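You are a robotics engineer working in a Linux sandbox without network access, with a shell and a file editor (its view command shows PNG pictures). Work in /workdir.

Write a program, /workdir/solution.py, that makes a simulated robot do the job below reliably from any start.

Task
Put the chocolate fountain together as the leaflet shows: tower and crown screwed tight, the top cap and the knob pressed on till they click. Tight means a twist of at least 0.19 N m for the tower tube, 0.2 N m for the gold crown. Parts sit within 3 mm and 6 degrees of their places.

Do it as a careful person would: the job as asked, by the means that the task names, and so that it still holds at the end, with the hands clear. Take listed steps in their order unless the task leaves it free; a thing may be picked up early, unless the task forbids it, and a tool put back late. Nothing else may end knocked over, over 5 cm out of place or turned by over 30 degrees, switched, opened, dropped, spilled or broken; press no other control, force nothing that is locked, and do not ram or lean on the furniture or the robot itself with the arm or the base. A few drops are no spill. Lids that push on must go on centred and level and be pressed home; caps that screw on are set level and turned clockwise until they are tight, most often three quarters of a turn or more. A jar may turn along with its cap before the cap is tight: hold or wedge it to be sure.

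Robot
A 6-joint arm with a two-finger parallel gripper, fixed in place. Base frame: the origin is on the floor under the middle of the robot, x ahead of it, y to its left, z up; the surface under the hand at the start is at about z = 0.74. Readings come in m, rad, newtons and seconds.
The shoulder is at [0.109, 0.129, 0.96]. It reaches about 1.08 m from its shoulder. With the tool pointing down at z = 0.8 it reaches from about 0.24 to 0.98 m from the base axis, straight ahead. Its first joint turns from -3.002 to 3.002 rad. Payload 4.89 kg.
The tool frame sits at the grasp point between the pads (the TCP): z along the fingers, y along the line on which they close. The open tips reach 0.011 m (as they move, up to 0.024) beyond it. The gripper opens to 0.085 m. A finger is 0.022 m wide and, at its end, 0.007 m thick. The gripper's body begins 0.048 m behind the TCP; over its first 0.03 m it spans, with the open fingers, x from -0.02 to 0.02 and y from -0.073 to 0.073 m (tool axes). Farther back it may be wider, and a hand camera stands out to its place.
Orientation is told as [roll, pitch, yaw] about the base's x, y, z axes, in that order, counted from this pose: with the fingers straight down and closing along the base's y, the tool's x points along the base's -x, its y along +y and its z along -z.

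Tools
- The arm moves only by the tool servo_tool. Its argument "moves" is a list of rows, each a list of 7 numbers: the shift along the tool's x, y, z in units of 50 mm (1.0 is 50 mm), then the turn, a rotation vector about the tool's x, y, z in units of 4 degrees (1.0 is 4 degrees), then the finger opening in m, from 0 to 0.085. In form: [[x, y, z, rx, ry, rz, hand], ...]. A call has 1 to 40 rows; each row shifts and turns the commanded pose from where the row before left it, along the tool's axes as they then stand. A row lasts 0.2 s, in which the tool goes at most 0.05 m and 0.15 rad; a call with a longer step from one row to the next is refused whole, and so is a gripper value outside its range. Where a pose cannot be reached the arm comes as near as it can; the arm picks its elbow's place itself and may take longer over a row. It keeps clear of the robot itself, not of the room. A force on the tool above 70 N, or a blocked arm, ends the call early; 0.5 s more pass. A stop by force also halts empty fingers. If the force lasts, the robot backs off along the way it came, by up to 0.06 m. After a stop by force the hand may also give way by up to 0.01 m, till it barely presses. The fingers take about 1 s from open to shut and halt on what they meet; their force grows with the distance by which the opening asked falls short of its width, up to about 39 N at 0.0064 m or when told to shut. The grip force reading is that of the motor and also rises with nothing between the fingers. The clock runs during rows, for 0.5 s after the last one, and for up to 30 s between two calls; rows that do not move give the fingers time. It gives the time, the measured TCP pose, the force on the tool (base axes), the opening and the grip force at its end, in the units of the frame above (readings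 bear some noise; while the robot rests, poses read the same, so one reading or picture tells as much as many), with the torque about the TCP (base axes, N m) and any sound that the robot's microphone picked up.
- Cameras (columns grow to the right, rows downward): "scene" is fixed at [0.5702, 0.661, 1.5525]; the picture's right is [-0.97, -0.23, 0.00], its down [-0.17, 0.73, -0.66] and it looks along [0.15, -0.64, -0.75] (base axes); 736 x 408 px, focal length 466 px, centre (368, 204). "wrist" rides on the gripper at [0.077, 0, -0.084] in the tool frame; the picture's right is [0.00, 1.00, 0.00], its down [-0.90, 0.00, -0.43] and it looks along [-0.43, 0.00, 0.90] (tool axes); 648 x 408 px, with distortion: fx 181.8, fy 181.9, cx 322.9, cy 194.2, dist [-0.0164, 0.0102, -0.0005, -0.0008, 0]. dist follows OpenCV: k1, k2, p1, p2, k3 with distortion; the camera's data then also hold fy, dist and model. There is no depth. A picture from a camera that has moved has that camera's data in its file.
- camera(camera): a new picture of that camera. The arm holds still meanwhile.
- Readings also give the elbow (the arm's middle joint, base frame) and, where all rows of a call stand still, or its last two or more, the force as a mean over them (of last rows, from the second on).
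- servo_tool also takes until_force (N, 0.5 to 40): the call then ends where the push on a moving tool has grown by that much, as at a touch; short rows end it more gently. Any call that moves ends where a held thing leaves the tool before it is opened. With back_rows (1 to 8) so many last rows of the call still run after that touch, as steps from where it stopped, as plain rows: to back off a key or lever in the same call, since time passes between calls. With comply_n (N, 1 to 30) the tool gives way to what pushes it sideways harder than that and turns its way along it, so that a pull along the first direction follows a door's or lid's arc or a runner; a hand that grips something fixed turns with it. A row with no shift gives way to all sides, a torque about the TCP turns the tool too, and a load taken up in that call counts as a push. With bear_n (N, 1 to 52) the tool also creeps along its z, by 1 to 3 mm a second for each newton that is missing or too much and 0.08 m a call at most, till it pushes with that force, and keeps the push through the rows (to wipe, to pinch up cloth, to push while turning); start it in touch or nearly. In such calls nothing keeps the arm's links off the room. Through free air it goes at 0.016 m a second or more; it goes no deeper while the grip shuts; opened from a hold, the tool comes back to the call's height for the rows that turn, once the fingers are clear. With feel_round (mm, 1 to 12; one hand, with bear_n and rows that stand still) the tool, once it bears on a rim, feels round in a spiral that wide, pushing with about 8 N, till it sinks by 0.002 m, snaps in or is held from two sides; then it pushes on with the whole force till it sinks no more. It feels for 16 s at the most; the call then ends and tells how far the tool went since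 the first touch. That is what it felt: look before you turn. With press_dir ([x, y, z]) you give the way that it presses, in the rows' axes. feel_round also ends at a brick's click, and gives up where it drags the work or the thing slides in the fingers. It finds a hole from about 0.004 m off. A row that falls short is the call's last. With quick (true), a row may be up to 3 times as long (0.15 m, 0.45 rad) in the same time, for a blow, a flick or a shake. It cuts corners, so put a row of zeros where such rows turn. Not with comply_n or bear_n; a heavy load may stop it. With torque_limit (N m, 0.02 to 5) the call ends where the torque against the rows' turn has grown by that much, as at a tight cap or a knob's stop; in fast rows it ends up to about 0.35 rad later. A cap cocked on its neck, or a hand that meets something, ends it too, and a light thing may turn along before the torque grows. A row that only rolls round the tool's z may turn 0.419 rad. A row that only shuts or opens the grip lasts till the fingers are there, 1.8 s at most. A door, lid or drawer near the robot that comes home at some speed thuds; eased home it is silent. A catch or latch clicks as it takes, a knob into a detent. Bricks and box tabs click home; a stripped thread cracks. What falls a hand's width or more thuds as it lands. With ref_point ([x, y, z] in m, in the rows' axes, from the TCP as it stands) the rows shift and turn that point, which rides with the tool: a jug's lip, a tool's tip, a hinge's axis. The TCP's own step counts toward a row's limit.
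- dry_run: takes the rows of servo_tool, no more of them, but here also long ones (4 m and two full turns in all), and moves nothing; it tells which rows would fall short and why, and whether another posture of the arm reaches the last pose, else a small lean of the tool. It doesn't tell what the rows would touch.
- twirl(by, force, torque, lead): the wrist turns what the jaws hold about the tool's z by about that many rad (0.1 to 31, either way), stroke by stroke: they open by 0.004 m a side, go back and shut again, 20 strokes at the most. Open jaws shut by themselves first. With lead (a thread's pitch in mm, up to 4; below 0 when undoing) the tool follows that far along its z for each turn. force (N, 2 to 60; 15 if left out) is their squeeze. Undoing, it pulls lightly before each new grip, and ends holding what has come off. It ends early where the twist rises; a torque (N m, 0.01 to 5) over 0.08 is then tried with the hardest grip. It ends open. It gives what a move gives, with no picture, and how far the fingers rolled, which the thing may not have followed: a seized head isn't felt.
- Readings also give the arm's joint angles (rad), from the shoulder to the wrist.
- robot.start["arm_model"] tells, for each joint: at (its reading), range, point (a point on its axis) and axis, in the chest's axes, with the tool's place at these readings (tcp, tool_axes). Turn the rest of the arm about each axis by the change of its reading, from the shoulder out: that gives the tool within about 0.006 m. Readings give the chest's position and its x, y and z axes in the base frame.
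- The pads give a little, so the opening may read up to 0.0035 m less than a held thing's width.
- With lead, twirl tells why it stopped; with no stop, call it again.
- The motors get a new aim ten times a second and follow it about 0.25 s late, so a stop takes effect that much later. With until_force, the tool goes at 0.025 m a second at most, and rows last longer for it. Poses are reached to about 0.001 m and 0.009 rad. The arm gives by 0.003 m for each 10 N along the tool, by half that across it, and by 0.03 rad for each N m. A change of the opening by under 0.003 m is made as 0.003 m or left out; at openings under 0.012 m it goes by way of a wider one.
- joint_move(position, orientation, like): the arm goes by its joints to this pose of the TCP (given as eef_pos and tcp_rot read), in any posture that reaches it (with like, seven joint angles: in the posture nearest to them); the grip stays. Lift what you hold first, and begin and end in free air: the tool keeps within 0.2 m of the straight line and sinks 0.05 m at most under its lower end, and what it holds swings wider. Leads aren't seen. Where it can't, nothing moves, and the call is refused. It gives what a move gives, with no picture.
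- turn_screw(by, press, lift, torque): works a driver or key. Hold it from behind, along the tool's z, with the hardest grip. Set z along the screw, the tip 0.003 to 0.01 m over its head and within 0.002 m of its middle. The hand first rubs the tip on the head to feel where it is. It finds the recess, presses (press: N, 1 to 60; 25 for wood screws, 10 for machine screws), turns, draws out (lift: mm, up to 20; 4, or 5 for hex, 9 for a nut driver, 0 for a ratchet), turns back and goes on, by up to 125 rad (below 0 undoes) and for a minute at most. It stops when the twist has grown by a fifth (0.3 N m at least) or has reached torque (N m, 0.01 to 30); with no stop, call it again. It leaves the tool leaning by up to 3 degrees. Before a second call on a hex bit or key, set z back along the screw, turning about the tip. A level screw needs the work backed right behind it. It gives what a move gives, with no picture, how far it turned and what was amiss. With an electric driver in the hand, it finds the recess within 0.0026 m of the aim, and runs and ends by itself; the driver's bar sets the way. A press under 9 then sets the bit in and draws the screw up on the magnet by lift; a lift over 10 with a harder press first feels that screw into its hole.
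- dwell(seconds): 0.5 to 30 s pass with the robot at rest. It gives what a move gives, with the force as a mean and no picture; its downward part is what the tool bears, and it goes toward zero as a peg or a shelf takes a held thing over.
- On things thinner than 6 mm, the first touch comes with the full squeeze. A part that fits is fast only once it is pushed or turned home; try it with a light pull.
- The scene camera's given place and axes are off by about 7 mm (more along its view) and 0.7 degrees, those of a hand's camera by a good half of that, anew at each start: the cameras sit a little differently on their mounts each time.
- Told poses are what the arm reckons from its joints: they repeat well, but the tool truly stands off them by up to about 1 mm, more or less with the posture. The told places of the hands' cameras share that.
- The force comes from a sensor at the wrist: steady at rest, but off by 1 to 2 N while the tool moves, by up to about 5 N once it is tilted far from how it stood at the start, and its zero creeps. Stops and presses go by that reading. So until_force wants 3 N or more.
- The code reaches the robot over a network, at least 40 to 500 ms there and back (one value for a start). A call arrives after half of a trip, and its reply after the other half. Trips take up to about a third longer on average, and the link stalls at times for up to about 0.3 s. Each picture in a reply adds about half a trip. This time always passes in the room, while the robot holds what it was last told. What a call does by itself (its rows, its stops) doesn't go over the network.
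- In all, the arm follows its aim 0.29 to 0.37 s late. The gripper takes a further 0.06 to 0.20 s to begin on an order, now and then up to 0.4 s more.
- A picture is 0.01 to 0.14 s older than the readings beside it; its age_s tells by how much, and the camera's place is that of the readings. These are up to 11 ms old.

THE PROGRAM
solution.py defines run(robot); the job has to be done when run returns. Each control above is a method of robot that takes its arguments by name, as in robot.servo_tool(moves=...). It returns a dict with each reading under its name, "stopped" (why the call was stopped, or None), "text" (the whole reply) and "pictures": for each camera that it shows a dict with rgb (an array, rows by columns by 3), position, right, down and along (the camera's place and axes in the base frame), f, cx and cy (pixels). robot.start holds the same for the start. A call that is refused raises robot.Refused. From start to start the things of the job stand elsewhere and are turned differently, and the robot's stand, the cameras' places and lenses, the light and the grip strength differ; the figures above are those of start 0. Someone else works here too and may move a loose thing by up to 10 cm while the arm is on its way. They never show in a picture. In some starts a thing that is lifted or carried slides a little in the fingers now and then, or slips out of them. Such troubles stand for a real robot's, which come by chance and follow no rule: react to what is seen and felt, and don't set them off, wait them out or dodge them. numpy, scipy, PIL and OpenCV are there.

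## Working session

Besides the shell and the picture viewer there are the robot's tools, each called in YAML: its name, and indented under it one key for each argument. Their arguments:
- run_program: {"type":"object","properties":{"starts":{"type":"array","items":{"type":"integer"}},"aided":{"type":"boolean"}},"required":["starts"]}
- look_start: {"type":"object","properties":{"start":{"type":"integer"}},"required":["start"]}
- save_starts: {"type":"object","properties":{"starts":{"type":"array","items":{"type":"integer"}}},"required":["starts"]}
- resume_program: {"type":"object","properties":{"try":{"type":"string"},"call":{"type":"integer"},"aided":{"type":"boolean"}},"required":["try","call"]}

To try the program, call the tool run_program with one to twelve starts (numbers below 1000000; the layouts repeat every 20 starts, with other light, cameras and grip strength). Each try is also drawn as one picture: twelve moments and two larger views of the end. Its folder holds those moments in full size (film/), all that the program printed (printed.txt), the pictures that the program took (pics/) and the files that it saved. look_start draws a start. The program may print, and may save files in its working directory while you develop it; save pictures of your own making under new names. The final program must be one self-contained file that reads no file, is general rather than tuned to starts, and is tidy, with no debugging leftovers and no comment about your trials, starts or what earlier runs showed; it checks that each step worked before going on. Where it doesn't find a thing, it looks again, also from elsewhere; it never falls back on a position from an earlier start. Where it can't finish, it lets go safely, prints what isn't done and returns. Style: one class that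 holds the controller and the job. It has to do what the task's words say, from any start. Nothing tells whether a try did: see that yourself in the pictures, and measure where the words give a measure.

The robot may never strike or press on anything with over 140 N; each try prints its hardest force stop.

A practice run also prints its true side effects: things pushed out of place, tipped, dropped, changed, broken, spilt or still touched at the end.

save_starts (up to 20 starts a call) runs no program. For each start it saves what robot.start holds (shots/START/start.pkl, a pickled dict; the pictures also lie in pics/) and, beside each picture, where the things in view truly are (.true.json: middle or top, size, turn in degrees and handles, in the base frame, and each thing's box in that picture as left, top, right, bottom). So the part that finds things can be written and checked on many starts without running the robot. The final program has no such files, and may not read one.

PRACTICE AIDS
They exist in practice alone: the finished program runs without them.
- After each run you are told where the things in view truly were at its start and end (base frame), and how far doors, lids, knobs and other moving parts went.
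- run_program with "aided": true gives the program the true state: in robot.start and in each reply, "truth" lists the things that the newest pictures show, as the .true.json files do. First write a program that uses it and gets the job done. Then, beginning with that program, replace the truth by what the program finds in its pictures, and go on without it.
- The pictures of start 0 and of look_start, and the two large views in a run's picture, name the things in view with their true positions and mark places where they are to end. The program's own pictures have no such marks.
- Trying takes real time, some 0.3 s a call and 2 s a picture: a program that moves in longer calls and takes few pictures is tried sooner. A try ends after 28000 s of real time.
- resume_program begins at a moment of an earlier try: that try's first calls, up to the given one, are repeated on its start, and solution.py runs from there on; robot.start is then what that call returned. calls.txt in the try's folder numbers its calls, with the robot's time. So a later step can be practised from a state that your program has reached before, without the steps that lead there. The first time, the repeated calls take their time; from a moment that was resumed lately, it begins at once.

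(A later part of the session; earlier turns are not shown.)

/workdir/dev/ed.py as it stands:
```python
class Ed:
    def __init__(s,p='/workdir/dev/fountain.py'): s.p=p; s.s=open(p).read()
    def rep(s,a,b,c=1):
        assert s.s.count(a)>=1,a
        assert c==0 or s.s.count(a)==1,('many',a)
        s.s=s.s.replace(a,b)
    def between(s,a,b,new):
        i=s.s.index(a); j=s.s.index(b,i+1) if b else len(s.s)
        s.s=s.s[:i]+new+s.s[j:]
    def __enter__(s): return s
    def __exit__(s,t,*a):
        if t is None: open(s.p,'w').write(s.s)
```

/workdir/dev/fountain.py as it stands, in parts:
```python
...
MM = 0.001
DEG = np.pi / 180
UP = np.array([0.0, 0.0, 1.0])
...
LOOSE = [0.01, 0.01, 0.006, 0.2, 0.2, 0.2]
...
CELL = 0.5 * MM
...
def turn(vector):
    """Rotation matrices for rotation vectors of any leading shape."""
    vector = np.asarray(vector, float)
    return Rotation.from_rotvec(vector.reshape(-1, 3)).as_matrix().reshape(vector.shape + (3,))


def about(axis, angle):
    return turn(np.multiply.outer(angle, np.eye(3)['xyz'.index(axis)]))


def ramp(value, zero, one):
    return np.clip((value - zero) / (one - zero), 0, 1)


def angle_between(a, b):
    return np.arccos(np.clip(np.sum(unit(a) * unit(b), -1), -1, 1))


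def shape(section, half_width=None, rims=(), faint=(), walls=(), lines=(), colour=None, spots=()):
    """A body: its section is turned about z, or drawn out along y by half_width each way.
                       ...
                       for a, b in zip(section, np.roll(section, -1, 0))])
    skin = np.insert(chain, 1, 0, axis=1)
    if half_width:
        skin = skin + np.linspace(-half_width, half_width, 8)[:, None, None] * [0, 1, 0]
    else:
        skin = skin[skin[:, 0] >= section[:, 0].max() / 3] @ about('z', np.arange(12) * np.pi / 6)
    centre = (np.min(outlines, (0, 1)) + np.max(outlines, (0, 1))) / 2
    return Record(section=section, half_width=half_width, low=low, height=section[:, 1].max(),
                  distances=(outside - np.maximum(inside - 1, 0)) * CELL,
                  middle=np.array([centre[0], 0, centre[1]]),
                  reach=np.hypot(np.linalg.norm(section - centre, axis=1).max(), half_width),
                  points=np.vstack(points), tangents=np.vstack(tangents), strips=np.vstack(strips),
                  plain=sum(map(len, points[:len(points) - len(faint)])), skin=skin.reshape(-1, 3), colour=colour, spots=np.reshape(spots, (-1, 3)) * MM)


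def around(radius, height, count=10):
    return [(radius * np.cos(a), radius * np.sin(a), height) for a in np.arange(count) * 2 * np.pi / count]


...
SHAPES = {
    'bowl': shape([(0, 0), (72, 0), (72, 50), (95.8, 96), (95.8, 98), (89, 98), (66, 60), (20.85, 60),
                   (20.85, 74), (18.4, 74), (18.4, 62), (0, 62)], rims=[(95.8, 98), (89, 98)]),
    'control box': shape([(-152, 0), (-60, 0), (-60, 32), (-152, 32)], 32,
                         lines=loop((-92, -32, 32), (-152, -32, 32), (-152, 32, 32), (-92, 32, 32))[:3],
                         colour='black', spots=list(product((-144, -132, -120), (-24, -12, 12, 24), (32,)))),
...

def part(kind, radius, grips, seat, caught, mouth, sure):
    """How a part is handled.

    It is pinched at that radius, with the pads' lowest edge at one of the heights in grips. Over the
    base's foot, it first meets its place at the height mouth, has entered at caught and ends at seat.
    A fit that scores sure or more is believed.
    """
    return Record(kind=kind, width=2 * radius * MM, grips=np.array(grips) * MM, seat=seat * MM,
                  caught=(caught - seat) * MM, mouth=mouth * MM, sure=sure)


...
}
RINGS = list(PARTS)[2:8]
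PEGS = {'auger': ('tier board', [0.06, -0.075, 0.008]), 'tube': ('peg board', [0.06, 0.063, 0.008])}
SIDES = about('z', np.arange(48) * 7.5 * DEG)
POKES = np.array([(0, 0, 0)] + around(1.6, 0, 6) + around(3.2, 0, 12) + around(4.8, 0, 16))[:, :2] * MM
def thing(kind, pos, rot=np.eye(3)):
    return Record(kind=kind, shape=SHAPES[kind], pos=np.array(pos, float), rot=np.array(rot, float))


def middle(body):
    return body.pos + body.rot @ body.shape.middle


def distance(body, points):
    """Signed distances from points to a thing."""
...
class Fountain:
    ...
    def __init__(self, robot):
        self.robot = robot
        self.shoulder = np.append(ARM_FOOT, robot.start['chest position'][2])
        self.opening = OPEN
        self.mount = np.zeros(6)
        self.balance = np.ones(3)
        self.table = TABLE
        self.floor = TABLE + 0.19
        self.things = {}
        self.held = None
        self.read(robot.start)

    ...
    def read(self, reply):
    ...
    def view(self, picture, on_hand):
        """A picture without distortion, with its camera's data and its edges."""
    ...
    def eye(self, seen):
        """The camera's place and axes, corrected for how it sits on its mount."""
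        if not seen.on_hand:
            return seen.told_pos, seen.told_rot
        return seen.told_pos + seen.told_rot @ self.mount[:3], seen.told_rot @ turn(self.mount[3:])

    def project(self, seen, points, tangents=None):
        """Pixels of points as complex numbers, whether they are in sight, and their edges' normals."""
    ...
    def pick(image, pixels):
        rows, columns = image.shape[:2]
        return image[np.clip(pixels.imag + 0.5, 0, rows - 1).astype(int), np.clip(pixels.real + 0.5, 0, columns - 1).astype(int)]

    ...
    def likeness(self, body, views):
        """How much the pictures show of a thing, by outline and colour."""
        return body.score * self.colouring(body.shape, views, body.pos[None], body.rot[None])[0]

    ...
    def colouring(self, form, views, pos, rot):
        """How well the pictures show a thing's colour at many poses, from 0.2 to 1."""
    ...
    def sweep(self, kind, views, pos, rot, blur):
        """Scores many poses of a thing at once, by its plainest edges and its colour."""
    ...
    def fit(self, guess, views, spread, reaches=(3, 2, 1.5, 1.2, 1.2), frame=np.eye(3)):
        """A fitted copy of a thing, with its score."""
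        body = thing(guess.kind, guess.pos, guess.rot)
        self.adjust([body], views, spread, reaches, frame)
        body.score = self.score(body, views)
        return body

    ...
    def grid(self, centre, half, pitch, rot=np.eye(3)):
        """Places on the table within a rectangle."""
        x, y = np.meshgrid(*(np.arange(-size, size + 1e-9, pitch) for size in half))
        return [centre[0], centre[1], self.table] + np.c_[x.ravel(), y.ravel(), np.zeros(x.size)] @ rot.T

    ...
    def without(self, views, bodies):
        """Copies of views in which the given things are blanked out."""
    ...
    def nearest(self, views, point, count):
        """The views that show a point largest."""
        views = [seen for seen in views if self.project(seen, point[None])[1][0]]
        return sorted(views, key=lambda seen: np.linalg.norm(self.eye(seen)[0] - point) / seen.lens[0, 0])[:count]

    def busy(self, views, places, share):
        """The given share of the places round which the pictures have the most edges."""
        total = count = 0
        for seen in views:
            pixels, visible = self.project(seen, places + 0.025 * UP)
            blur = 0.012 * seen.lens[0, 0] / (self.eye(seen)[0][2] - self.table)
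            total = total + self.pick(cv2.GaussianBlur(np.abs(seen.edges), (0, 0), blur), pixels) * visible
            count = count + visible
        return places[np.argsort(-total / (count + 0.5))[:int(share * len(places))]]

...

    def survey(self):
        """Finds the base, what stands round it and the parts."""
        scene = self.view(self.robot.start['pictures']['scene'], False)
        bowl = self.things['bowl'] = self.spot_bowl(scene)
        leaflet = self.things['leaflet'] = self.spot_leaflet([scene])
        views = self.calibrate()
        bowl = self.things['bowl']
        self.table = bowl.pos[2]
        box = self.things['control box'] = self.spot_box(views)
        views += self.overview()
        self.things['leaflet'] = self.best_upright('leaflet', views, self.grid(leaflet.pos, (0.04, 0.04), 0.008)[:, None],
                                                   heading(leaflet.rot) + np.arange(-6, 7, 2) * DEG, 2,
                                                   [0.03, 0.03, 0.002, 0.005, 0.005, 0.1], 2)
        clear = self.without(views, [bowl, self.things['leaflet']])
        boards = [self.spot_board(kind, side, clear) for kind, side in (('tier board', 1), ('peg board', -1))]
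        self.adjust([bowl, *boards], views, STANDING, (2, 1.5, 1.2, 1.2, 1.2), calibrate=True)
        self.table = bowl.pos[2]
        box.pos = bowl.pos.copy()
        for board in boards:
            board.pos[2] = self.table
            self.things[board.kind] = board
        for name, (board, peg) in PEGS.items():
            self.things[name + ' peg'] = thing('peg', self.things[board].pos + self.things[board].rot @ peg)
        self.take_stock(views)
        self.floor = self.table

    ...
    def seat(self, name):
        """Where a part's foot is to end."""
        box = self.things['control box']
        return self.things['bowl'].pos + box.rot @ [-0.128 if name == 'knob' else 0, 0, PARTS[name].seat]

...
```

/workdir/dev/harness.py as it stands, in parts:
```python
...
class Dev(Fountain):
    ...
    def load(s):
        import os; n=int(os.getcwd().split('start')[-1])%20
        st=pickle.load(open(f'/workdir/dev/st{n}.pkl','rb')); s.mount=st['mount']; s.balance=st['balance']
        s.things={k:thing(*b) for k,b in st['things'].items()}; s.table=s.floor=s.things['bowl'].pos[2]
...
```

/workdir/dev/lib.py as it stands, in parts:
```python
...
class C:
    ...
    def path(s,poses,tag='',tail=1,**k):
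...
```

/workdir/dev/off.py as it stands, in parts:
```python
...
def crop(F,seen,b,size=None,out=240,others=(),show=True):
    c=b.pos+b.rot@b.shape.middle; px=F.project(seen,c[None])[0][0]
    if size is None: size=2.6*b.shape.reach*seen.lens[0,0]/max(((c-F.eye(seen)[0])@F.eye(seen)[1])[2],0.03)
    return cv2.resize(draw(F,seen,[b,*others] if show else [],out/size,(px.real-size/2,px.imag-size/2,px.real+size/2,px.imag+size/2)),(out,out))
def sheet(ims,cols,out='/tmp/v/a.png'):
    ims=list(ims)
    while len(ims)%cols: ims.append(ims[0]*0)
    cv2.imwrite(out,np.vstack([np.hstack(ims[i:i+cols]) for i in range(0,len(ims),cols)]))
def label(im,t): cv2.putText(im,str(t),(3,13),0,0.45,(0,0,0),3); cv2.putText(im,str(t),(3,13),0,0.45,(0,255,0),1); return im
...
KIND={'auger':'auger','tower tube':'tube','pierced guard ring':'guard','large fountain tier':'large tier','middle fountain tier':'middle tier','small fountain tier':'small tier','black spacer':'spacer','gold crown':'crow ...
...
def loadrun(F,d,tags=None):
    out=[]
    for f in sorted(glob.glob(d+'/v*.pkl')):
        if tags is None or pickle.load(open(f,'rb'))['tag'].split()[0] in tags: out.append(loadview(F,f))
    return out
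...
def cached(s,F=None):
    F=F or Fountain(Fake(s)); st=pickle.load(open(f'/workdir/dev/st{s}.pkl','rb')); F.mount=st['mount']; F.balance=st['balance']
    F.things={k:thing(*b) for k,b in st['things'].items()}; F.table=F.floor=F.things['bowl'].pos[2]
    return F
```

View /workdir/start0/pics/000_scene.png

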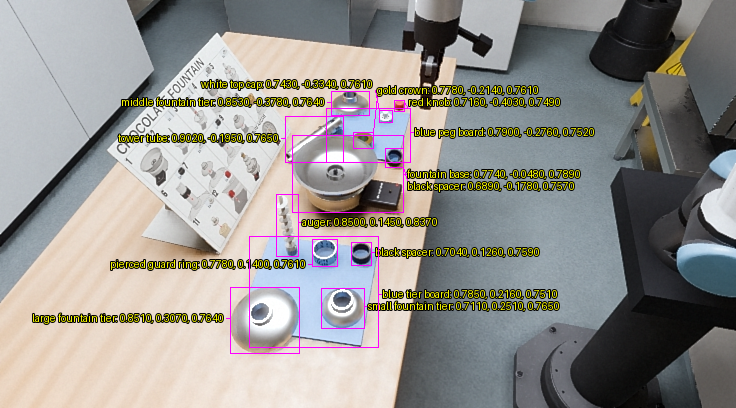

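```bash
cd /workdir && cat dev/truth.py /tmp/t23.py /tmp/t24.py; ls runs | tail -30; python3 -c "
import json
for t in json.load(open('shots/0/pics/000_scene.true.json')) if isinstance(json.load(open('shots/0/pics/000_scene.true.json')),list) else json.load(open('shots/0/pics/000_scene.true.json')).get('things',[]): print(t)
" | cut -c1-250
```

```text
import json,numpy as np
def truth(s):
    T={}
    for c in ('scene','wrist'):
        for t in json.load(open(f'/workdir/shots/{s%20}/pics/000_{c}.true.json'))['things']:
            T[(t['name'],tuple(t['centre']))]=t
    return list(T.values())
def named(T,n): return [t for t in T if t['name']==n]
import sys; sys.path.insert(0,'/workdir/dev')
from off import *
F=cached(11)
print({n:middle(b).round(3).tolist() for n,b in F.things.items() if n in('small tier','leaflet','bowl','large tier')},F.seat('knob'))
def detail(pos,rot,w,skip):
    q=F.inverse(pos,rot); arm=F.forward(q); balls=hand_balls(w)
    C=np.vstack([arm.pos+balls[:,:3]@arm.rot.T,arm.centres]); R=np.append(balls[:,3],arm.radii)
    o={n:(distance(b,C)-R) for n,b in F.things.items() if n not in skip}
    return q.round(2),{n:(round(d.min()*1e3),int(d.argmin()-len(balls))) for n,d in o.items() if d.min()<0.02}
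for name in ('small tier','knob'):
    if name=='knob':
        for n in list(PARTS)[:-1]: F.things[n]=thing(PARTS[n].kind,F.seat(n)-(0.006*UP if n in('tube','crown') else 0))
    b=F.things[name] if name!='knob' else thing('knob',F.seat('knob'))
    for h in F.holds(name):
        pos=b.pos+b.rot@SIDES@h.pos; rot=b.rot@SIDES@h.rot
        g=F.room(pos,rot,hand_balls(PARTS[name].width+0.009),[name]); k=g.argmax()
        if g[k]>-0.03: print(name,round(h.lean/DEG),round(g[k]*1e3,1),k,*detail(pos[k],rot[k],PARTS[name].width+0.009,[name]))
print(F.forward(np.zeros(6)).radii)
import sys; sys.path.insert(0,'/workdir/dev')
from off import *
ims=[]
for s in (10,13,14,16):
    F=cached(s); V=loadrun(F,'/workdir/runs/020_start%d'%s,('box',))
    for v in V:
        b=thing('knob',F.seat('knob')); 
        ims.append(label(crop(F,v,b,size=120,out=360,others=[F.things['control box']],show=False),s))
sheet(ims,4)
019_start5
019_start6
019_start7
019_start8
019_start9
020_start10
020_start13
020_start14
020_start15
020_start16
020_start17
020_start18
020_start19
020_start20
020_start29
021_start15
022_start15
023_start16
024_start0
024_start1
024_start10
024_start12
024_start13
024_start14
024_start16
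024_start17
024_start18
024_start3
024_start5
024_start6
{'name': 'fountain base', 'centre': [0.774, -0.048, 0.789], 'size': [0.185, 0.245, 0.098], 'yaw': -90.0, 'tilt': 0, 'foot_top_z': [0.74, 0.838], 'box': [292, 135, 403, 212]}
{'name': 'auger', 'centre': [0.85, 0.145, 0.837], 'size': [0.024, 0.024, 0.178], 'yaw': -86.0, 'tilt': 0, 'foot_top_z': [0.748, 0.926], 'box': [276, 194, 298, 256]}
{'name': 'pierced guard ring', 'centre': [0.778, 0.14, 0.761], 'size': [0.049, 0.049, 0.026], 'yaw': -86.0, 'tilt': 0, 'foot_top_z': [0.748, 0.774], 'box': [312, 239, 337, 266]}
{'name': 'large fountain tier', 'centre': [0.851, 0.307, 0.764], 'size': [0.128, 0.128, 0.034], 'yaw': -27.0, 'tilt': 6, 'foot_top_z': [0.74, 0.788], 'box': [230, 287, 299, 353]}
{'name': 'black spacer', 'centre': [0.704, 0.126, 0.759], 'size': [0.041, 0.041, 0.022], 'yaw': -111.0, 'tilt': 0, 'foot_top_z': [0.748, 0.77], 'box': [351, 242, 371, 265]}
{'name': 'middle fountain tier', 'centre': [0.853, -0.378, 0.764], 'size': [0.104, 0.104, 0.034], 'yaw': 61.0, 'tilt': 7, 'foot_top_z': [0.737, 0.79], 'box': [331, 91, 369, 115]}
{'name': 'black spacer', 'centre': [0.689, -0.178, 0.757], 'size': [0.041, 0.041, 0.022], 'yaw': 92.0, 'tilt': 18, 'foot_top_z': [0.738, 0.776], 'box': [385, 148, 403, 167]}
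{'name': 'small fountain tier', 'centre': [0.711, 0.251, 0.765], 'size': [0.081, 0.081, 0.034], 'yaw': -86.0, 'tilt': 0, 'foot_top_z': [0.748, 0.782], 'box': [321, 288, 364, 328]}
{'name': 'tower tube', 'centre': [0.902, -0.195, 0.765], 'size': [0.04, 0.04, 0.172], 'yaw': 56.0, 'tilt': 96, 'foot_top_z': [0.736, 0.793], 'box': [285, 116, 343, 162]}
{'name': 'gold crown', 'centre': [0.778, -0.214, 0.761], 'size': [0.05, 0.05, 0.026], 'yaw': -90.0, 'tilt': 0, 'foot_top_z': [0.748, 0.774], 'box': [353, 132, 373, 148]}
{'name': 'white top cap', 'centre': [0.743, -0.334, 0.761], 'size': [0.036, 0.036, 0.026], 'yaw': -4.0, 'tilt': 0, 'foot_top_z': [0.748, 0.774], 'box': [379, 110, 392, 122]}
{'name': 'red knob', 'centre': [0.716, -0.403, 0.749], 'size': [0.027, 0.027, 0.019], 'yaw': -166.0, 'tilt': 0, 'foot_top_z': [0.74, 0.759], 'box': [394, 100, 404, 111]}
{'name': 'blue peg board', 'centre': [0.79, -0.276, 0.752], 'size': [0.2, 0.22, 0.024], 'yaw': -90.0, 'tilt': 0, 'foot_top_z': [0.74, 0.764], 'box': [326, 108, 410, 162]}
{'name': 'blue tier board', 'centre': [0.785, 0.216, 0.751], 'size': [0.22, 0.24, 0.022], 'yaw': -86.0, 'tilt': 0, 'foot_top_z': [0.74, 0.762], 'box': [249, 236, 378, 347]}
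```

```bash
cd /workdir && grep -h FINAL runs/024_*/printed.txt | awk '{$1="";print}' | sort | tr -s ' ' | tr '\n' ';' | cut -c1-5000; echo; ls runs/024_start0/*.pkl | wc -l
```

```text
 auger [ 27. -45. 96.] 72; auger [ 65. 10. 101.] 70; auger [-28. -23. 95.] 76; auger [-79. 99. 12.] 90; cap [ -20. -274. 20.] 120; cap [ -56. -103. 13.] 120; cap [ -67. -216. 21.] 0; cap [ 0. -140. 21.] 0; cap [ 21. -33. 76.] 120; cap [-140. -55. 15.] 120; cap [-24. 29. 76.] 13; cap [-32. -29. 75.] 0; cap [-65. -72. 13.] 0; crown [ -30. -160. 20.] 0; crown [ -54. -134. 22.] 0; crown [ -62. -229. 32.] 81; crown [ -91. -156. 21.] 0; crown [ 1. -174. 21.] 0; crown [ 18. -52. 90.] 72; crown [ 188. -130. 22.] 28; crown [-18. 6. 84.] 28; crown [-27. -97. 12.] 0; crown [-39. -22. 87.] 51; guard [-16. 176. 21.] 0; guard [-24. 41. 87.] 90; guard [-50. 160. 21.] 0; guard [116. 145. 16.] 10; guard [29. 95. 13.] 180; knob [ -52. -448. 12.] 89; knob [ 7. -363. 9.] 0; knob [-115. -69. 14.] 87; knob [-119. -266. 21.] 87; knob [-121. -99. 8.] 0; knob [-127. -59. 8.] 0; knob [-143. -231. 9.] 0; knob [-200. -116. 13.] 87; knob [-63. -64. 14.] 97; large tier [ -0. 4. 102.] 22; large tier [ 26. 168. 25.] 180; large tier [ 38. 234. 25.] 0; large tier [ 57. 275. 24.] 0; large tier [ 73. 402. 16.] 180; large tier [ 77. 204. 31.] 160; large tier [ 9. 268. 25.] 0; large tier [ 93. 196. 26.] 1; large tier [-113. 57. 40.] 130; middle tier [ -51. -253. 25.] 180; middle tier [ 27. -255. 24.] 0; middle tier [ 33. -218. 33.] 9; middle tier [ 33. -59. 98.] 124; middle tier [ 53. -328. 23.] 7; middle tier [ 64. -249. 25.] 0; middle tier [ 66. -117. 22.] 163; middle tier [ 75. -237. 33.] 9; middle tier [ 89. -246. 24.] 0; middle tier [-148. -307. 25.] 8; middle tier [-20. 2. 97.] 21; middle tier [-89. -96. 17.] 180; small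 tier [ 6. 46. 104.] 48; small tier [-100. 352. 22.] 7; small tier [-179. 302. 22.] 8; small tier [-27. 231. 25.] 0; small tier [-33. 113. 23.] 9; small tier [-42. 44. 98.] 143; small tier [-56. 22. 112.] 10; small tier [-65. 300. 25.] 0; small tier [-78. 295. 25.] 0; small tier [-83. 290. 24.] 0; small tier [-93. 310. 26.] 0; spacer [ -3. 6. 236.] 28; spacer [ -40. -390. 11.] 180; spacer [ -79. -151. 19.] 0; spacer [ -82. -148. 18.] 0; spacer [ 12. -100. 11.] 0; spacer [ 42. 163. 39.] 2; spacer [ 7. 43. 73.] 0; spacer [ 7. 43. 73.] 1; spacer [-118. -98. 10.] 0; spacer [-124. 128. 14.] 168; spacer [-135. -321. 12.] 0; spacer [-144. 67. 12.] 0; spacer [-218. -125. 11.] 180; spacer [-28. 36. 73.] 4; spacer [-32. -31. 74.] 3; spacer [-40. 21. 74.] 176; spacer [-48. 109. 10.] 0; spacer [-48. 172. 19.] 0; spacer [-76. 148. 15.] 13; spacer [114. 184. 11.] 0; spacer [41. -2. 82.] 90; spacer [50. 15. 82.] 90; tube [ -76. -148. 24.] 90; tube [ 140. -216. 22.] 94; tube [ 174. -198. 20.] 92; tube [102. 31. 19.] 92; tube [171. -48. 19.] 92;

99
```

```bash
cd /workdir && cp dev/fountain.py dev/fountain_v1.py && PYTHONPATH=dev python3 - <<'EOF'
from ed import Ed
with Ed() as e:
    e.rep("""                  distances=(outside - np.maximum(inside - 1, 0)) * CELL,
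""","""                  distances=(outside - np.maximum(inside - 1, 0)) * CELL,
                  tops=np.where(solid.any(0), low[1] + (len(solid) - 1 - solid[::-1].argmax(0)) * CELL, -1),
""")
    e.between("def part(kind","RINGS = ",'''def part(kind, radius, grips, seat, caught, mouth, sure, tilts):
    """How a part is handled.

    It is pinched at that radius, with the pads' lowest edge at one of the heights in grips. Over the
    base's foot, it first meets its place at the height mouth, has entered at caught and ends at seat.
    A close fit that scores sure or more is believed. It may rest at the given tilts, the usual one first.
    """
    return Record(kind=kind, width=2 * radius * MM, grips=np.array(grips) * MM, seat=seat * MM,
                  caught=(caught - seat) * MM, mouth=mouth * MM, sure=sure, tilts=np.array(tilts) * DEG)


PARTS = {
    'auger': part('auger', 12, [135], 62, 68, 78, 0.3, (90, 73)),
    'tube': part('tube', 17, range(65, 138, 12), 68, 90, 240, 0.3, (92, 0)),
    'guard': part('guard', 25, [6], 62, 67, 240, 0.5, (0, 90)),
    'large tier': part('large tier', 21.7, [24], 106, 208, 240, 0.42, (0, 180)),
    'lower spacer': part('spacer', 20.7, [6], 140, 222, 240, 0.45, (0, 90)),
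    'middle tier': part('middle tier', 21.7, [24], 148, 208, 240, 0.42, (0, 180)),
    'upper spacer': part('spacer', 20.7, [6], 182, 222, 240, 0.45, (0, 90)),
    'small tier': part('small tier', 21.7, [24], 190, 208, 240, 0.42, (0, 180)),
    'crown': part('crown', 25.9, [11], 230, 234, 240, 0.45, (0, 75, 180)),
    'cap': part('cap', 7.6, [12], 246, 253, 250, 0.45, (0, 120)),
    'knob': part('knob', 13.8, [5], 33, 37, 46, 0.45, (0, 88, 180)),
}
''')
    e.between("    def busy(self","    def survey(self)",'''    def busy(self, views, places, colour, share):
        """The given share of the places round which the pictures have the most edges and most of a colour."""
        edges = count = tinted = 0
        spots = places + (self.ground(places, ['bowl']) + 0.02 - places[:, 2])[:, None] * UP
        for seen in views:
            pixels, visible = self.project(seen, spots)
            blur = 0.012 * seen.lens[0, 0] / (self.eye(seen)[0][2] - self.table)
            edges = edges + self.pick(cv2.GaussianBlur(np.abs(seen.edges), (0, 0), blur), pixels) * visible
            count = count + visible
            if colour:
                rows, columns = np.indices(seen.free.shape)
                tint = self.tint(seen, columns + 1j * rows, colour) * seen.free
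                tinted = tinted + self.pick(cv2.GaussianBlur(tint, (0, 0), blur), pixels) * visible
        merit = edges / (count + 0.5) * (0.05 + tinted / (count + 0.5))
        return places[np.argsort(-merit)[:int(share * len(places))]]

    def ground(self, points, names):
        """The height of the table, or of the named upright things, under points."""
        height = np.full(points.shape[:-1], self.table)
        for name in names:
            body = self.things[name]
            form, local = body.shape, (points - body.pos) @ body.rot
            across = local[..., 0] if form.half_width else np.hypot(local[..., 0], local[..., 1])
            top = form.tops[np.clip((across - form.low[0]) / CELL, 0, len(form.tops) - 1).astype(int)]
            height = np.maximum(height, body.pos[2] + np.where(np.abs(local[..., 1]) <= (form.half_width or 1), top, -1))
        return height

    def resting(self, kind, places, turns):
        """The poses of a part that rests with its middle over each of the places, at each of the turns."""
        form = SHAPES[kind]
        skin = (form.skin[::1 + len(form.skin) // 40] - form.middle) @ turns.transpose(0, 2, 1)
        points = places[:, None, None] * [1, 1, 0] + skin
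        inside = np.linalg.norm((places - self.things['bowl'].pos)[:, :2], axis=1) < 0.085
        heights = self.ground(points, BOARDS + ['control box'])
        heights[inside] = self.ground(points[inside], ['bowl'] + [name for name in self.done if 'tier' in name])
        lifts = heights - skin[..., 2]
        centres = places[:, None] * [1, 1, 0] + (lifts.max(2) + np.percentile(lifts, 90, axis=2))[..., None] / 2 * UP
        return (centres - turns @ form.middle).reshape(-1, 3), np.tile(turns, (len(places), 1, 1))

    def afloat(self, body):
        """How far a loose part is from touching what would bear it, or how deep it is in it."""
        points = body.pos + body.shape.skin @ body.rot.T
        fixed = [self.things[name] for name in ['bowl', 'control box'] + BOARDS + self.done]
        return abs(min(points[:, 2].min() - self.table, *(distance(other, points).min() for other in fixed)))

    def refine(self, guess, views, lean):
        """A loose part's best pose near a guess, leaning from it by up to lean."""
        form, views = guess.shape, self.nearest(views, middle(guess), 6)
        if not views:
            return Record(**{**vars(guess), 'score': 0.0})
        long = form.height > 0.1
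        pivot = np.array([0, 0, form.height * (0.5 if long else 0.8)])
        leans = [(0, 0, 0)] + sum((around(lean * k / 4, 0, 4 * k + 2) for k in range(1, 5)), [])
        shifts = np.array(list(product((-3, 0, 3), (-3, 0, 3), (-6, -3, 0, 3, 6)))) * MM
        rot = np.tile(guess.rot @ turn(leans), (len(shifts), 1, 1))
        pos = guess.pos + guess.rot @ pivot + np.repeat(shifts, len(leans), 0) - rot @ pivot
        scores = self.sweep(guess.kind, views, pos, rot, 1).reshape(len(shifts), -1)
        starts = {scores[:, 0].argmax() * len(leans), *np.argsort(-scores, axis=None)[:12 if long else 6:3]}
        fits = [self.fit(thing(guess.kind, pos[k], rot[k]), views, LOOSE, (2.5, 2, 1.5, 1.2)) for k in starts]
        return max(fits, key=lambda body: body.score * (1 - 0.25 * ramp(self.afloat(body), 0.0015, 0.006)))

    def candidates(self, kind, views, places, tilt, count):
        """Fitted poses of a part, tilted by about so much, at the places that look most like it."""
        long = SHAPES[kind].height > 0.1
        yaws = np.arange(0, 360, 360 if abs(np.sin(tilt)) < 0.1 else 6 if long else 20) * DEG
        pos, rot = self.resting(kind, places, about('z', yaws) @ about('y', tilt))
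        centres, scores, found = pos + rot @ SHAPES[kind].middle, self.sweep(kind, views, pos, rot, 1.5), []
        for _ in range(min(count, len(scores))):
            best = scores.argmax()
            found.append(self.refine(thing(kind, pos[best], rot[best]), views, (8 if long else 28) * DEG))
            scores[(np.linalg.norm(centres - centres[best], axis=1) < 0.015) & (rot[:, :, 2] @ rot[best, :, 2] > 0.5 + 0.4 * long)] = -1
        return found

    def search(self, name, views, centre, half, tilts, taken=()):
        """Fits of a part in a rectangle of the table, the likeliest first, away from the things in taken."""
        form, found = SHAPES[PARTS[name].kind], []
        long, whole = form.height > 0.1, half[0] > 0.05
        clear = self.without(views, [self.things[fixed] for fixed in ('bowl', 'control box', 'leaflet')])
        for tilt in tilts:
            lying = abs(np.sin(tilt)) > 0.1
            places = self.grid(centre, half, (0.008 if long else 0.004) if lying else 0.003, self.things['control box'].rot)
            for body in taken:
                if body.shape.height < 0.1:
                    places = places[np.linalg.norm((places - middle(body))[:, :2], axis=1) > 0.8 * body.shape.section[:, 0].max()]
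            inside = np.linalg.norm((places - self.things['bowl'].pos)[:, :2], axis=1) < 0.085
            for shown, some, count in ((clear, places[~inside], 4), (views, places[inside], 2 * (len(tilts) > 1))):
                if whole and len(some) > 3000:
                    some = self.busy(shown, some, None if form.colour == 'grey' else form.colour, 0.3 if long else 0.05 if lying else 0.15)
                if len(some) and count:
                    for body in self.candidates(PARTS[name].kind, shown, some, tilt, count if tilt == tilts[0] and whole else 2):
                        body.likeness = self.likeness(body, self.nearest(shown, middle(body), 6))
                        found.append(body)
        if long:
            board, peg = PEGS[name]
            board = self.things[board]
            body = self.refine(thing(name, board.pos + board.rot @ peg, board.rot), clear, DEG)
            body.likeness = self.likeness(body, self.nearest(clear, middle(body), 6))
            found.append(body)
        return sorted(found, key=lambda body: -body.likeness)

''')
    e.rep("RINGS = list(PARTS)[2:8]\n","RINGS = list(PARTS)[2:8]\nBOARDS = ['tier board', 'peg board']\n")
    e.rep("        self.held = None\n        self.read(robot.start)","        self.done = []\n        self.held = None\n        self.read(robot.start)")
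EOF
cat > /tmp/t30.py <<'EOF'
import sys; sys.path.insert(0,'/workdir/dev')
from off import *
def setup24(s):
    F=cached(s); d='/workdir/runs/024_start%d'%s; V=loadrun(F,d,('over','close'))
    O=[v for v in V if v.tag=='over']; D=O[0].D
    F.things={k:thing(*b) for k,b in D['things'].items()}
    F.done=list(PARTS)[:{0:0,1:3,2:4}[s%3]]
    G={}
    for v in V:
        if v.tag.startswith('close'): G.setdefault(v.tag,[]).append(v)
    out=[]
    for tag,W in G.items():
        w=tag.split(); k=' '.join(w[1:-2]); xy=np.array(w[-2:],float)
        T=[t for v in O for t in v.truth if KIND.get(t['name'])==k and np.allclose(t['centre'][:2],xy,atol=1e-3)]
        if T: out.append((k,T[0],W))
    return F,O,out
def miss(b,t):
    tl=angle_between(b.rot[:,2],UP)/DEG; tt=t['tilt']
    if b.kind in('spacer','guard'): tl,tt=min(tl,180-tl),min(tt,180-tt)
    return np.linalg.norm(middle(b)-t['centre'])*1e3,abs(tl-tt)
if __name__=='__main__':
  for s in map(int,sys.argv[1:]):
    F,O,L=setup24(s); box=F.things['control box']
    for k,t,W in L:
        name=[n for n in PARTS if PARTS[n].kind==k][0]; t0=time.time()
        taken=[thing(k2,np.array(t2['centre'])-SHAPES[k2].middle) for k2,t2,_ in L if t2 is not t and np.linalg.norm(np.subtract(t2['centre'],t['centre'])[:2])>0.04]
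        R=F.search(name,O,box.pos+box.rot@[0.0,0,0],(0.28,0.52),PARTS[name].tilts,taken)
        M=[miss(b,t) for b in R]; ok=[i for i,m in enumerate(M) if m[0]<15]
        print(s,k,((t['centre']-box.pos)@box.rot*1e3).round(),t['tilt'],'rank',ok[0] if ok else 'NONE',('%.0fmm %.0fdeg L%.2f'%(*M[ok[0]],R[ok[0]].likeness)) if ok else '','other %.2f'%max([b.likeness for b,m in zip(R,M) if m[0]>=15],default=0),'%ds'%(time.time()-t0),flush=True)
EOF
(python3 /tmp/t30.py 0 1 3 5 6 10 > /tmp/o1.txt 2>&1 &  python3 /tmp/t30.py 12 13 14 16 17 18 > /tmp/o2.txt 2>&1; wait); cat /tmp/o1.txt /tmp/o2.txt | sort -k2,2 | tr -s ' '
```

```text
 ~~~~~~~~~~~~~~~~~~~~~~~~~~~~~~~~~~~~~~~~~~~~~~~~~~~~~~~~~~~~~~~~~^^^
 ~~~~~~~~~~~~~~~~~~~~~~~~~~~~~~~~~~~~~~~~~~~~~~~~~~~~~~~~~~~~~~~~~^^^
 ~~~~~~~~~~~~~^^^^^^^^^^^^^^^^^^^^^^^^^^^^^^^^^^^^^^^^^^^^
 ~~~~~~~~~~~~~^^^^^^^^^^^^^^^^^^^^^^^^^^^^^^^^^^^^^^^^^^^^
 R=F.search(name,O,box.pos+box.rot@[0.0,0,0],(0.28,0.52),PARTS[name].tilts,taken)
 R=F.search(name,O,box.pos+box.rot@[0.0,0,0],(0.28,0.52),PARTS[name].tilts,taken)
 File "/tmp/t30.py", line 27, in <module>
 File "/tmp/t30.py", line 27, in <module>
 File "/workdir/dev/fountain.py", line 531, in likeness
 File "/workdir/dev/fountain.py", line 531, in likeness
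 File "/workdir/dev/fountain.py", line 863, in search
 File "/workdir/dev/fountain.py", line 863, in search
Traceback (most recent call last):
Traceback (most recent call last):
0 auger [ 27. -45. 96.] 72 rank 0 5mm 0deg L0.37 other 0.12 26s
12 auger [-79. 99. 12.] 90 rank NONE other 0.13 26s
 return body.score * self.colouring(body.shape, views, body.pos[None], body.rot[None])[0]
 return body.score * self.colouring(body.shape, views, body.pos[None], body.rot[None])[0]
0 guard [116. 145. 16.] 10 rank 0 1mm 1deg L0.60 other 0.33 3s
12 guard [-24. 41. 87.] 90 rank NONE other 0.44 3s
IndexError: invalid index to scalar variable.
IndexError: invalid index to scalar variable.
0 large tier [ 57. 275. 24.] 0 rank 0 0mm 0deg L0.70 other 0.41 2s
0 middle tier [ 53. -328. 23.] 7 rank 0 1mm 0deg L0.66 other 0.32 2s
0 small tier [-83. 290. 24.] 0 rank 0 1mm 0deg L0.69 other 0.17 2s
0 spacer [-48. 109. 10.] 0 rank 0 0mm 0deg L0.60 other 0.28 4s
```

```bash
cd /workdir && PYTHONPATH=dev python3 - <<'EOF'
from ed import Ed
with Ed() as e:
    e.rep("        if not form.colour:\n            return np.ones(len(pos))","        if not form.colour or not views:\n            return np.ones(len(pos))")
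EOF
(python3 /tmp/t30.py 0 1 3 5 6 10 > /tmp/o1.txt 2>&1 &  python3 /tmp/t30.py 12 13 14 16 17 18 > /tmp/o2.txt 2>&1; wait); cat /tmp/o1.txt /tmp/o2.txt | tr -s ' ' | sort -k2,2 | awk '{ if ($0 ~ /rank 0 [0-3]mm [0-5]deg/) n++; else print } END {print n, "good"}'
```

```text
0 auger [ 27. -45. 96.] 72 rank 0 5mm 0deg L0.37 other 0.12 27s
12 auger [-79. 99. 12.] 90 rank NONE other 0.13 25s
3 auger [ 65. 10. 101.] 70 rank NONE other 0.11 22s
6 auger [-28. -23. 95.] 76 rank NONE other 0.24 26s
10 cap [ -56. -103. 13.] 120 rank 2 6mm 101deg L0.21 other 0.25 4s
12 cap [ 0. -140. 21.] 0 rank 0 8mm 173deg L0.75 other 0.30 3s
17 cap [-140. -55. 15.] 120 rank 4 12mm 109deg L0.14 other 0.34 3s
18 cap [ 21. -33. 76.] 120 rank 3 6mm 104deg L0.20 other 0.34 3s
3 cap [ -67. -216. 21.] 0 rank 0 8mm 178deg L0.85 other 0.22 3s
12 guard [-24. 41. 87.] 90 rank NONE other 0.44 3s
6 guard [29. 95. 13.] 180 rank 3 6mm 6deg L0.41 other 0.62 4s
0 knob [-121. -99. 8.] 0 rank 0 2mm 169deg L0.82 other 0.14 5s
1 knob [-200. -116. 13.] 87 rank 0 3mm 75deg L0.66 other 0.09 5s
10 knob [ -52. -448. 12.] 89 rank 0 11mm 59deg L0.62 other 0.09 6s
14 knob [-119. -266. 21.] 87 rank 0 2mm 75deg L0.53 other 0.42 6s
17 knob [-115. -69. 14.] 87 rank 0 1mm 77deg L0.59 other 0.30 5s
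18 knob [-63. -64. 14.] 97 rank 0 6mm 62deg L0.43 other 0.34 6s
3 knob [ 7. -363. 9.] 0 rank 0 2mm 158deg L0.84 other 0.12 5s
12 large tier [ -0. 4. 102.] 22 rank 0 6mm 7deg L0.39 other 0.37 2s
13 large tier [-113. 57. 40.] 130 rank 2 13mm 102deg L0.19 other 0.19 3s
16 large tier [ 26. 168. 25.] 180 rank 1 11mm 14deg L0.59 other 0.61 2s
18 large tier [ 77. 204. 31.] 160 rank 0 11mm 4deg L0.49 other 0.24 3s
13 middle tier [ 66. -117. 22.] 163 rank 0 4mm 1deg L0.68 other 0.15 2s
16 middle tier [ 33. -59. 98.] 124 rank 0 3mm 35deg L0.19 other 0.15 2s
10 small tier [-42. 44. 98.] 143 rank 0 2mm 7deg L0.34 other 0.20 3s
3 small tier [ 6. 46. 104.] 48 rank 1 5mm 27deg L0.29 other 0.31 2s
13 spacer [ -3. 6. 236.] 28 rank NONE other 0.53 4s
16 spacer [ 42. 163. 39.] 2 rank 1 13mm 27deg L0.35 other 0.36 4s
17 spacer [-135. -321. 12.] 0 rank NONE other 0.39 5s
0 tube [102. 31. 19.] 92 rank 0 8mm 1deg L0.42 other 0.21 13s
66 good
```

```bash
cd /workdir && cat > /tmp/t31.py <<'EOF'
import sys; sys.path.insert(0,'/workdir/dev'); sys.path.insert(0,'/tmp')
from off import *
from t30 import setup24
ims=[]
for s in (1,10,14,17,18,0,13,5):
    F,O,L=setup24(s)
    for k,t,W in L:
        if (k=='knob' and (t['tilt']>30 or s==0)) or (k=='cap' and t['tilt']>60):
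            for v in W: ims.append(label(crop(F,v,thing(k,np.array(t['centre'])-SHAPES[k].middle),size=56,out=220,show=False),'%d %s %d'%(s,k,t['tilt'])))
sheet(ims,6)
EOF
python3 /tmp/t31.py
```

```text
(no output)
```

View /tmp/v/a.png

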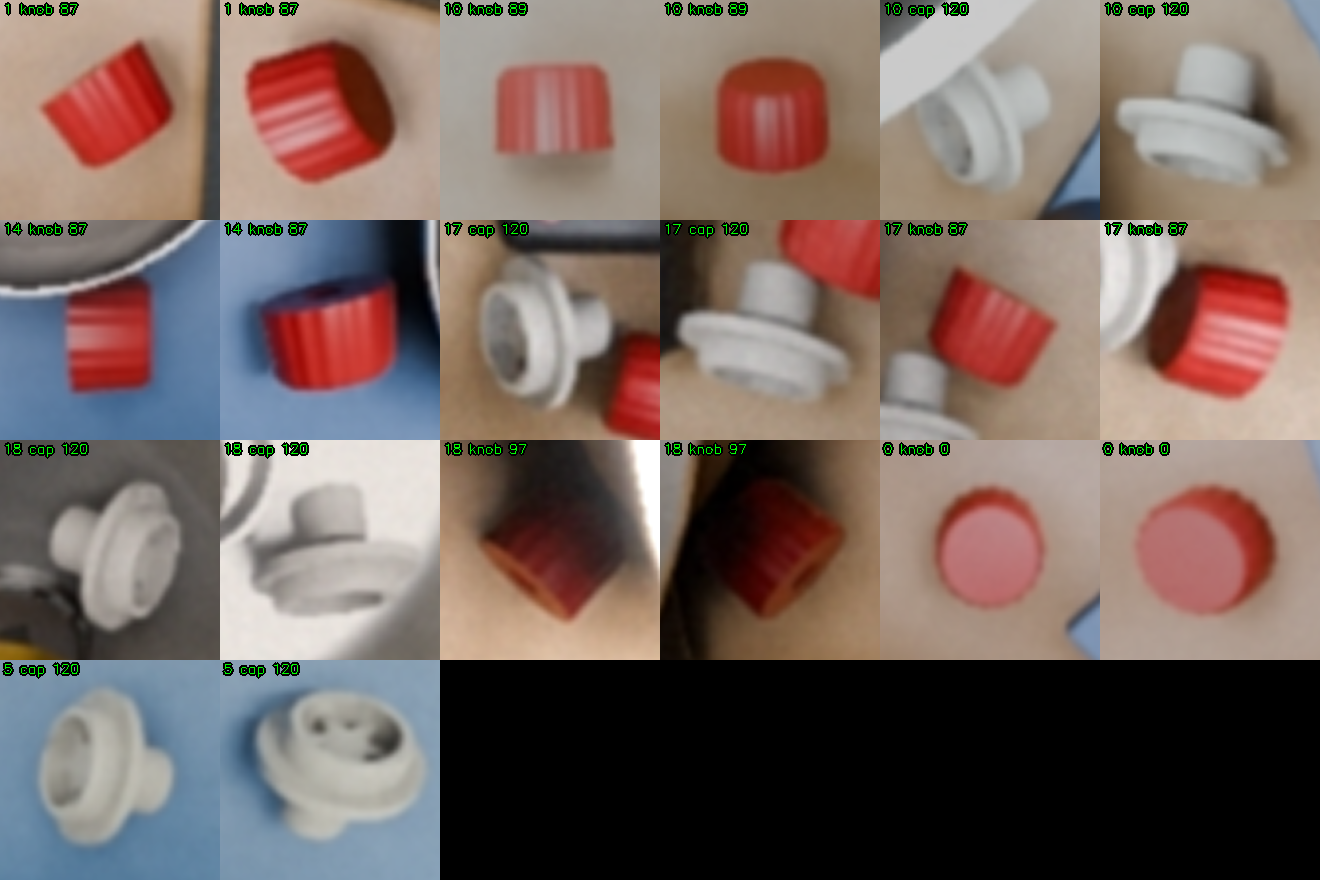

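```bash
cd /workdir && PYTHONPATH=dev python3 - <<'EOF'
from ed import Ed
with Ed() as e:
    e.between("    'cap': shape(","}\n\n\ndef part",'''    'cap': shape([(0, 6), (10, 6), (10, 0), (12, 0), (12, 7), (18.2, 7), (18.2, 9.5), (7.6, 9.5), (7.6, 25.5), (0, 25.5)],
                 rims=[(18.2, 9.2)], faint=[(7.6, 25.3), (10.25, 9.5), (12, 0), (10, 0), (18.2, 7)],
                 walls=[[(7.6, 10), (7.6, 25)], [(12, 0), (12, 7)]], colour='white', spots=around(14.5, 10) + around(3, 26, 3)),
    'knob': shape([(0, 0), (13.8, 0), (13.1, 16.5), (11.5, 18.5), (0, 18.5)], rims=[(11.5, 18.5), (13.8, 0)],
                  faint=[(13.1, 16.5)], walls=[[(13.8, 0), (13.1, 16.5)]], colour='red', spots=around(8, 12)),
''')
    e.rep("        chosen = np.linspace(0, form.plain - 1, min(form.plain, 48 if len(form.strips) < 20 else 24)).astype(int)\n",
          "        usable = form.plain if rot[0, 2, 2] > 0.8 or form.height > 0.1 else len(form.points)\n"
          "        chosen = np.linspace(0, usable - 1, min(usable, 48 if len(form.strips) < 20 else 24)).astype(int)\n")
    e.rep("form.strips[form.strips[:, 3] > 0.95][1::3, :2]","form.strips[form.strips[:, 3] > 0.95][::1 if len(form.strips) < 8 else 3, :2]")
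EOF
cat > /tmp/t32.py <<'EOF'
import sys; sys.path.insert(0,'/workdir/dev'); sys.path.insert(0,'/tmp')
from off import *
from t30 import setup24,miss
rng=np.random.default_rng(0)
kinds=sys.argv[1].split(',')
for s in map(int,sys.argv[2:]):
    F,O,L=setup24(s); box=F.things['control box']
    for k,t,W in L:
        if kinds!=['all'] and k not in kinds: continue
        name=[n for n in PARTS if PARTS[n].kind==k][0]; t0=time.time()
        R=F.search(name,W,np.array(t['centre'])+rng.normal(0,0.004,3),(0.018,0.018),PARTS[name].tilts)
        print(s,k,t['tilt'],'z%.0f'%((t['centre'][2]-0.74)*1e3),' | '.join('%.0fmm t%.0f S%.2f L%.2f a%.0f'%(miss(b,t)[0],angle_between(b.rot[:,2],UP)/DEG,b.score,b.likeness,F.afloat(b)*1e3) for b in R[:4]),'%ds'%(time.time()-t0),flush=True)
EOF
(python3 /tmp/t32.py knob,cap 0 1 3 5 6 10 > /tmp/o1.txt 2>&1 &  python3 /tmp/t32.py knob,cap 12 13 14 16 17 18 > /tmp/o2.txt 2>&1; wait); cat /tmp/o1.txt /tmp/o2.txt | sort -k2,3
```

```text
12 cap 0 z21 0mm t1 S0.65 L0.65 a1 | 7mm t158 S0.49 L0.48 a4 | 8mm t157 S0.44 L0.44 a1 | 11mm t28 S0.21 L0.15 a4 0s
14 cap 0 z13 1mm t1 S0.62 L0.44 a1 | 2mm t124 S0.31 L0.24 a1 | 2mm t118 S0.28 L0.21 a1 | 119mm t121 S0.28 L0.19 a2 0s
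16 cap 0 z75 0mm t1 S0.47 L0.47 a1 | 1mm t120 S0.30 L0.29 a1 | 8mm t32 S0.29 L0.24 a5 | 12mm t108 S0.26 L0.21 a8 0s
3 cap 0 z21 0mm t2 S0.69 L0.69 a0 | 5mm t141 S0.44 L0.44 a4 | 1mm t147 S0.40 L0.36 a2 | 6mm t33 S0.32 L0.26 a4 0s
10 cap 120 z14 1mm t121 S0.51 L0.51 a1 | 21mm t120 S0.31 L0.22 a2 | 8mm t5 S0.16 L0.13 a3 | 20mm t12 S0.13 L0.11 a1 0s
17 cap 120 z14 0mm t121 S0.57 L0.55 a0 | 5mm t118 S0.24 L0.19 a3 | 7mm t3 S0.23 L0.17 a5 | 14mm t29 S0.19 L0.10 a5 0s
18 cap 120 z76 1mm t121 S0.56 L0.56 a2 | 11mm t3 S0.27 L0.26 a7 | 17mm t119 S0.18 L0.15 a1 | 12mm t3 S0.11 L0.10 a5 0s
5 cap 120 z21 1mm t120 S0.62 L0.60 a1 | 3mm t148 S0.32 L0.28 a2 | 6mm t6 S0.30 L0.22 a4 | 12mm t26 S0.08 L0.05 a4 0s
0 cap 13 z77 2mm t13 S0.33 L0.33 a2 | 6mm t131 S0.28 L0.28 a4 | 13mm t112 S0.17 L0.17 a1 | 29mm t23 S0.17 L0.15 a0 0s
0 knob 0 z9 2mm t1 S0.77 L0.77 a1 | 1mm t166 S0.76 L0.76 a4 | 0mm t60 S0.41 L0.41 a9 | 5mm t91 S0.25 L0.25 a3 0s
3 knob 0 z9 1mm t0 S0.79 L0.79 a0 | 2mm t162 S0.76 L0.74 a4 | 3mm t111 S0.44 L0.44 a3 | 2mm t68 S0.35 L0.35 a8 0s
5 knob 0 z9 1mm t0 S0.81 L0.81 a1 | 2mm t174 S0.66 L0.66 a3 | 3mm t60 S0.47 L0.47 a11 | 2mm t64 S0.31 L0.31 a7 0s
6 knob 0 z9 1mm t1 S0.82 L0.82 a0 | 5mm t179 S0.81 L0.81 a5 | 1mm t65 S0.39 L0.39 a8 | 9mm t65 S0.35 L0.35 a2 0s
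1 knob 87 z13 4mm t165 S0.65 L0.58 a2 | 0mm t86 S0.60 L0.57 a1 | 3mm t7 S0.57 L0.56 a5 | 2mm t65 S0.50 L0.47 a2 0s
14 knob 87 z21 2mm t20 S0.57 L0.57 a1 | 3mm t160 S0.51 L0.51 a1 | 0mm t94 S0.46 L0.46 a0 | 7mm t62 S0.36 L0.36 a3 0s
17 knob 87 z13 2mm t160 S0.64 L0.64 a1 | 3mm t3 S0.58 L0.58 a7 | 0mm t86 S0.56 L0.56 a1 | 2mm t61 S0.42 L0.42 a4 0s
10 knob 89 z13 4mm t170 S0.64 L0.63 a2 | 3mm t11 S0.52 L0.52 a4 | 2mm t61 S0.50 L0.49 a5 | 2mm t84 S0.48 L0.48 a0 0s
18 knob 97 z14 1mm t86 S0.41 L0.41 a1 | 1mm t98 S0.41 L0.41 a1 | 6mm t173 S0.40 L0.40 a3 | 2mm t10 S0.31 L0.30 a1 0s
```

```bash
cd /workdir && PYTHONPATH=dev python3 - <<'EOF'
from ed import Ed
with Ed() as e:
    e.between("    def likeness(self","    def tint(self",'''    def likeness(self, body, views):
        """How much the pictures show of a thing, by outline and colour."""
        fill = self.overlap(body, views) ** 4 if body.shape.colour == 'red' else 1
        return body.score * fill * self.colouring(body.shape, views, body.pos[None], body.rot[None])[0]

    def overlap(self, body, views):
        """How well a convex thing's silhouette matches the patch of its colour, from 0 to 1."""
        shared, either = 0, 1
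        for seen in views:
            rim = self.project(seen, body.pos + body.shape.points @ body.rot.T)[0]
            size = np.abs(rim - rim.mean()).max()
            steps = np.linspace(-1.5, 1.5, 90)
            pixels = rim.mean() + size * (steps + 1j * steps[:, None])
            corners = ((rim - pixels[0, 0]) / size / (steps[1] - steps[0]))[:, None].view(float)
            inside = cv2.fillConvexPoly(np.zeros(pixels.shape), cv2.convexHull(corners.round().astype(np.int32)), 1)
            patch, free = self.tint(seen, pixels, body.shape.colour), self.pick(seen.free, pixels)
            shared += (np.minimum(inside, patch) * free).sum()
            either += (np.maximum(inside, patch) * free).sum()
        return shared / either

''')
EOF
(python3 /tmp/t32.py knob 0 1 3 5 6 10 > /tmp/o1.txt 2>&1 &  python3 /tmp/t32.py knob 12 13 14 16 17 18 > /tmp/o2.txt 2>&1; wait); cat /tmp/o1.txt /tmp/o2.txt | sort -k2,3
```

```text
0 knob 0 z9 2mm t1 S0.78 L0.59 a1 | 1mm t167 S0.77 L0.52 a4 | 5mm t115 S0.47 L0.22 a2 | 1mm t63 S0.37 L0.21 a8 0s
3 knob 0 z9 1mm t0 S0.79 L0.42 a0 | 2mm t164 S0.78 L0.36 a4 | 2mm t54 S0.49 L0.21 a8 | 3mm t75 S0.27 L0.10 a9 0s
5 knob 0 z9 1mm t0 S0.81 L0.48 a0 | 3mm t116 S0.51 L0.19 a4 | 1mm t71 S0.40 L0.18 a8 | 4mm t170 S0.61 L0.17 a0 0s
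6 knob 0 z9 1mm t1 S0.82 L0.53 a0 | 5mm t180 S0.80 L0.49 a5 | 5mm t64 S0.41 L0.22 a4 | 5mm t69 S0.26 L0.11 a3 0s
1 knob 87 z13 0mm t87 S0.61 L0.30 a1 | 2mm t9 S0.54 L0.17 a2 | 2mm t65 S0.49 L0.16 a2 | 3mm t160 S0.61 L0.16 a1 0s
14 knob 87 z21 1mm t87 S0.59 L0.34 a0 | 2mm t11 S0.56 L0.17 a1 | 4mm t174 S0.53 L0.17 a0 | 4mm t59 S0.40 L0.08 a4 0s
17 knob 87 z13 1mm t86 S0.56 L0.40 a1 | 2mm t160 S0.65 L0.28 a1 | 2mm t7 S0.56 L0.25 a3 | 2mm t61 S0.43 L0.21 a3 0s
10 knob 89 z13 3mm t61 S0.52 L0.26 a5 | 1mm t162 S0.56 L0.24 a1 | 2mm t63 S0.48 L0.23 a3 | 2mm t6 S0.51 L0.22 a2 0s
18 knob 97 z14 1mm t87 S0.41 L0.14 a1 | 1mm t98 S0.39 L0.14 a1 | 2mm t148 S0.41 L0.13 a1 | 2mm t10 S0.31 L0.09 a1 0s
```

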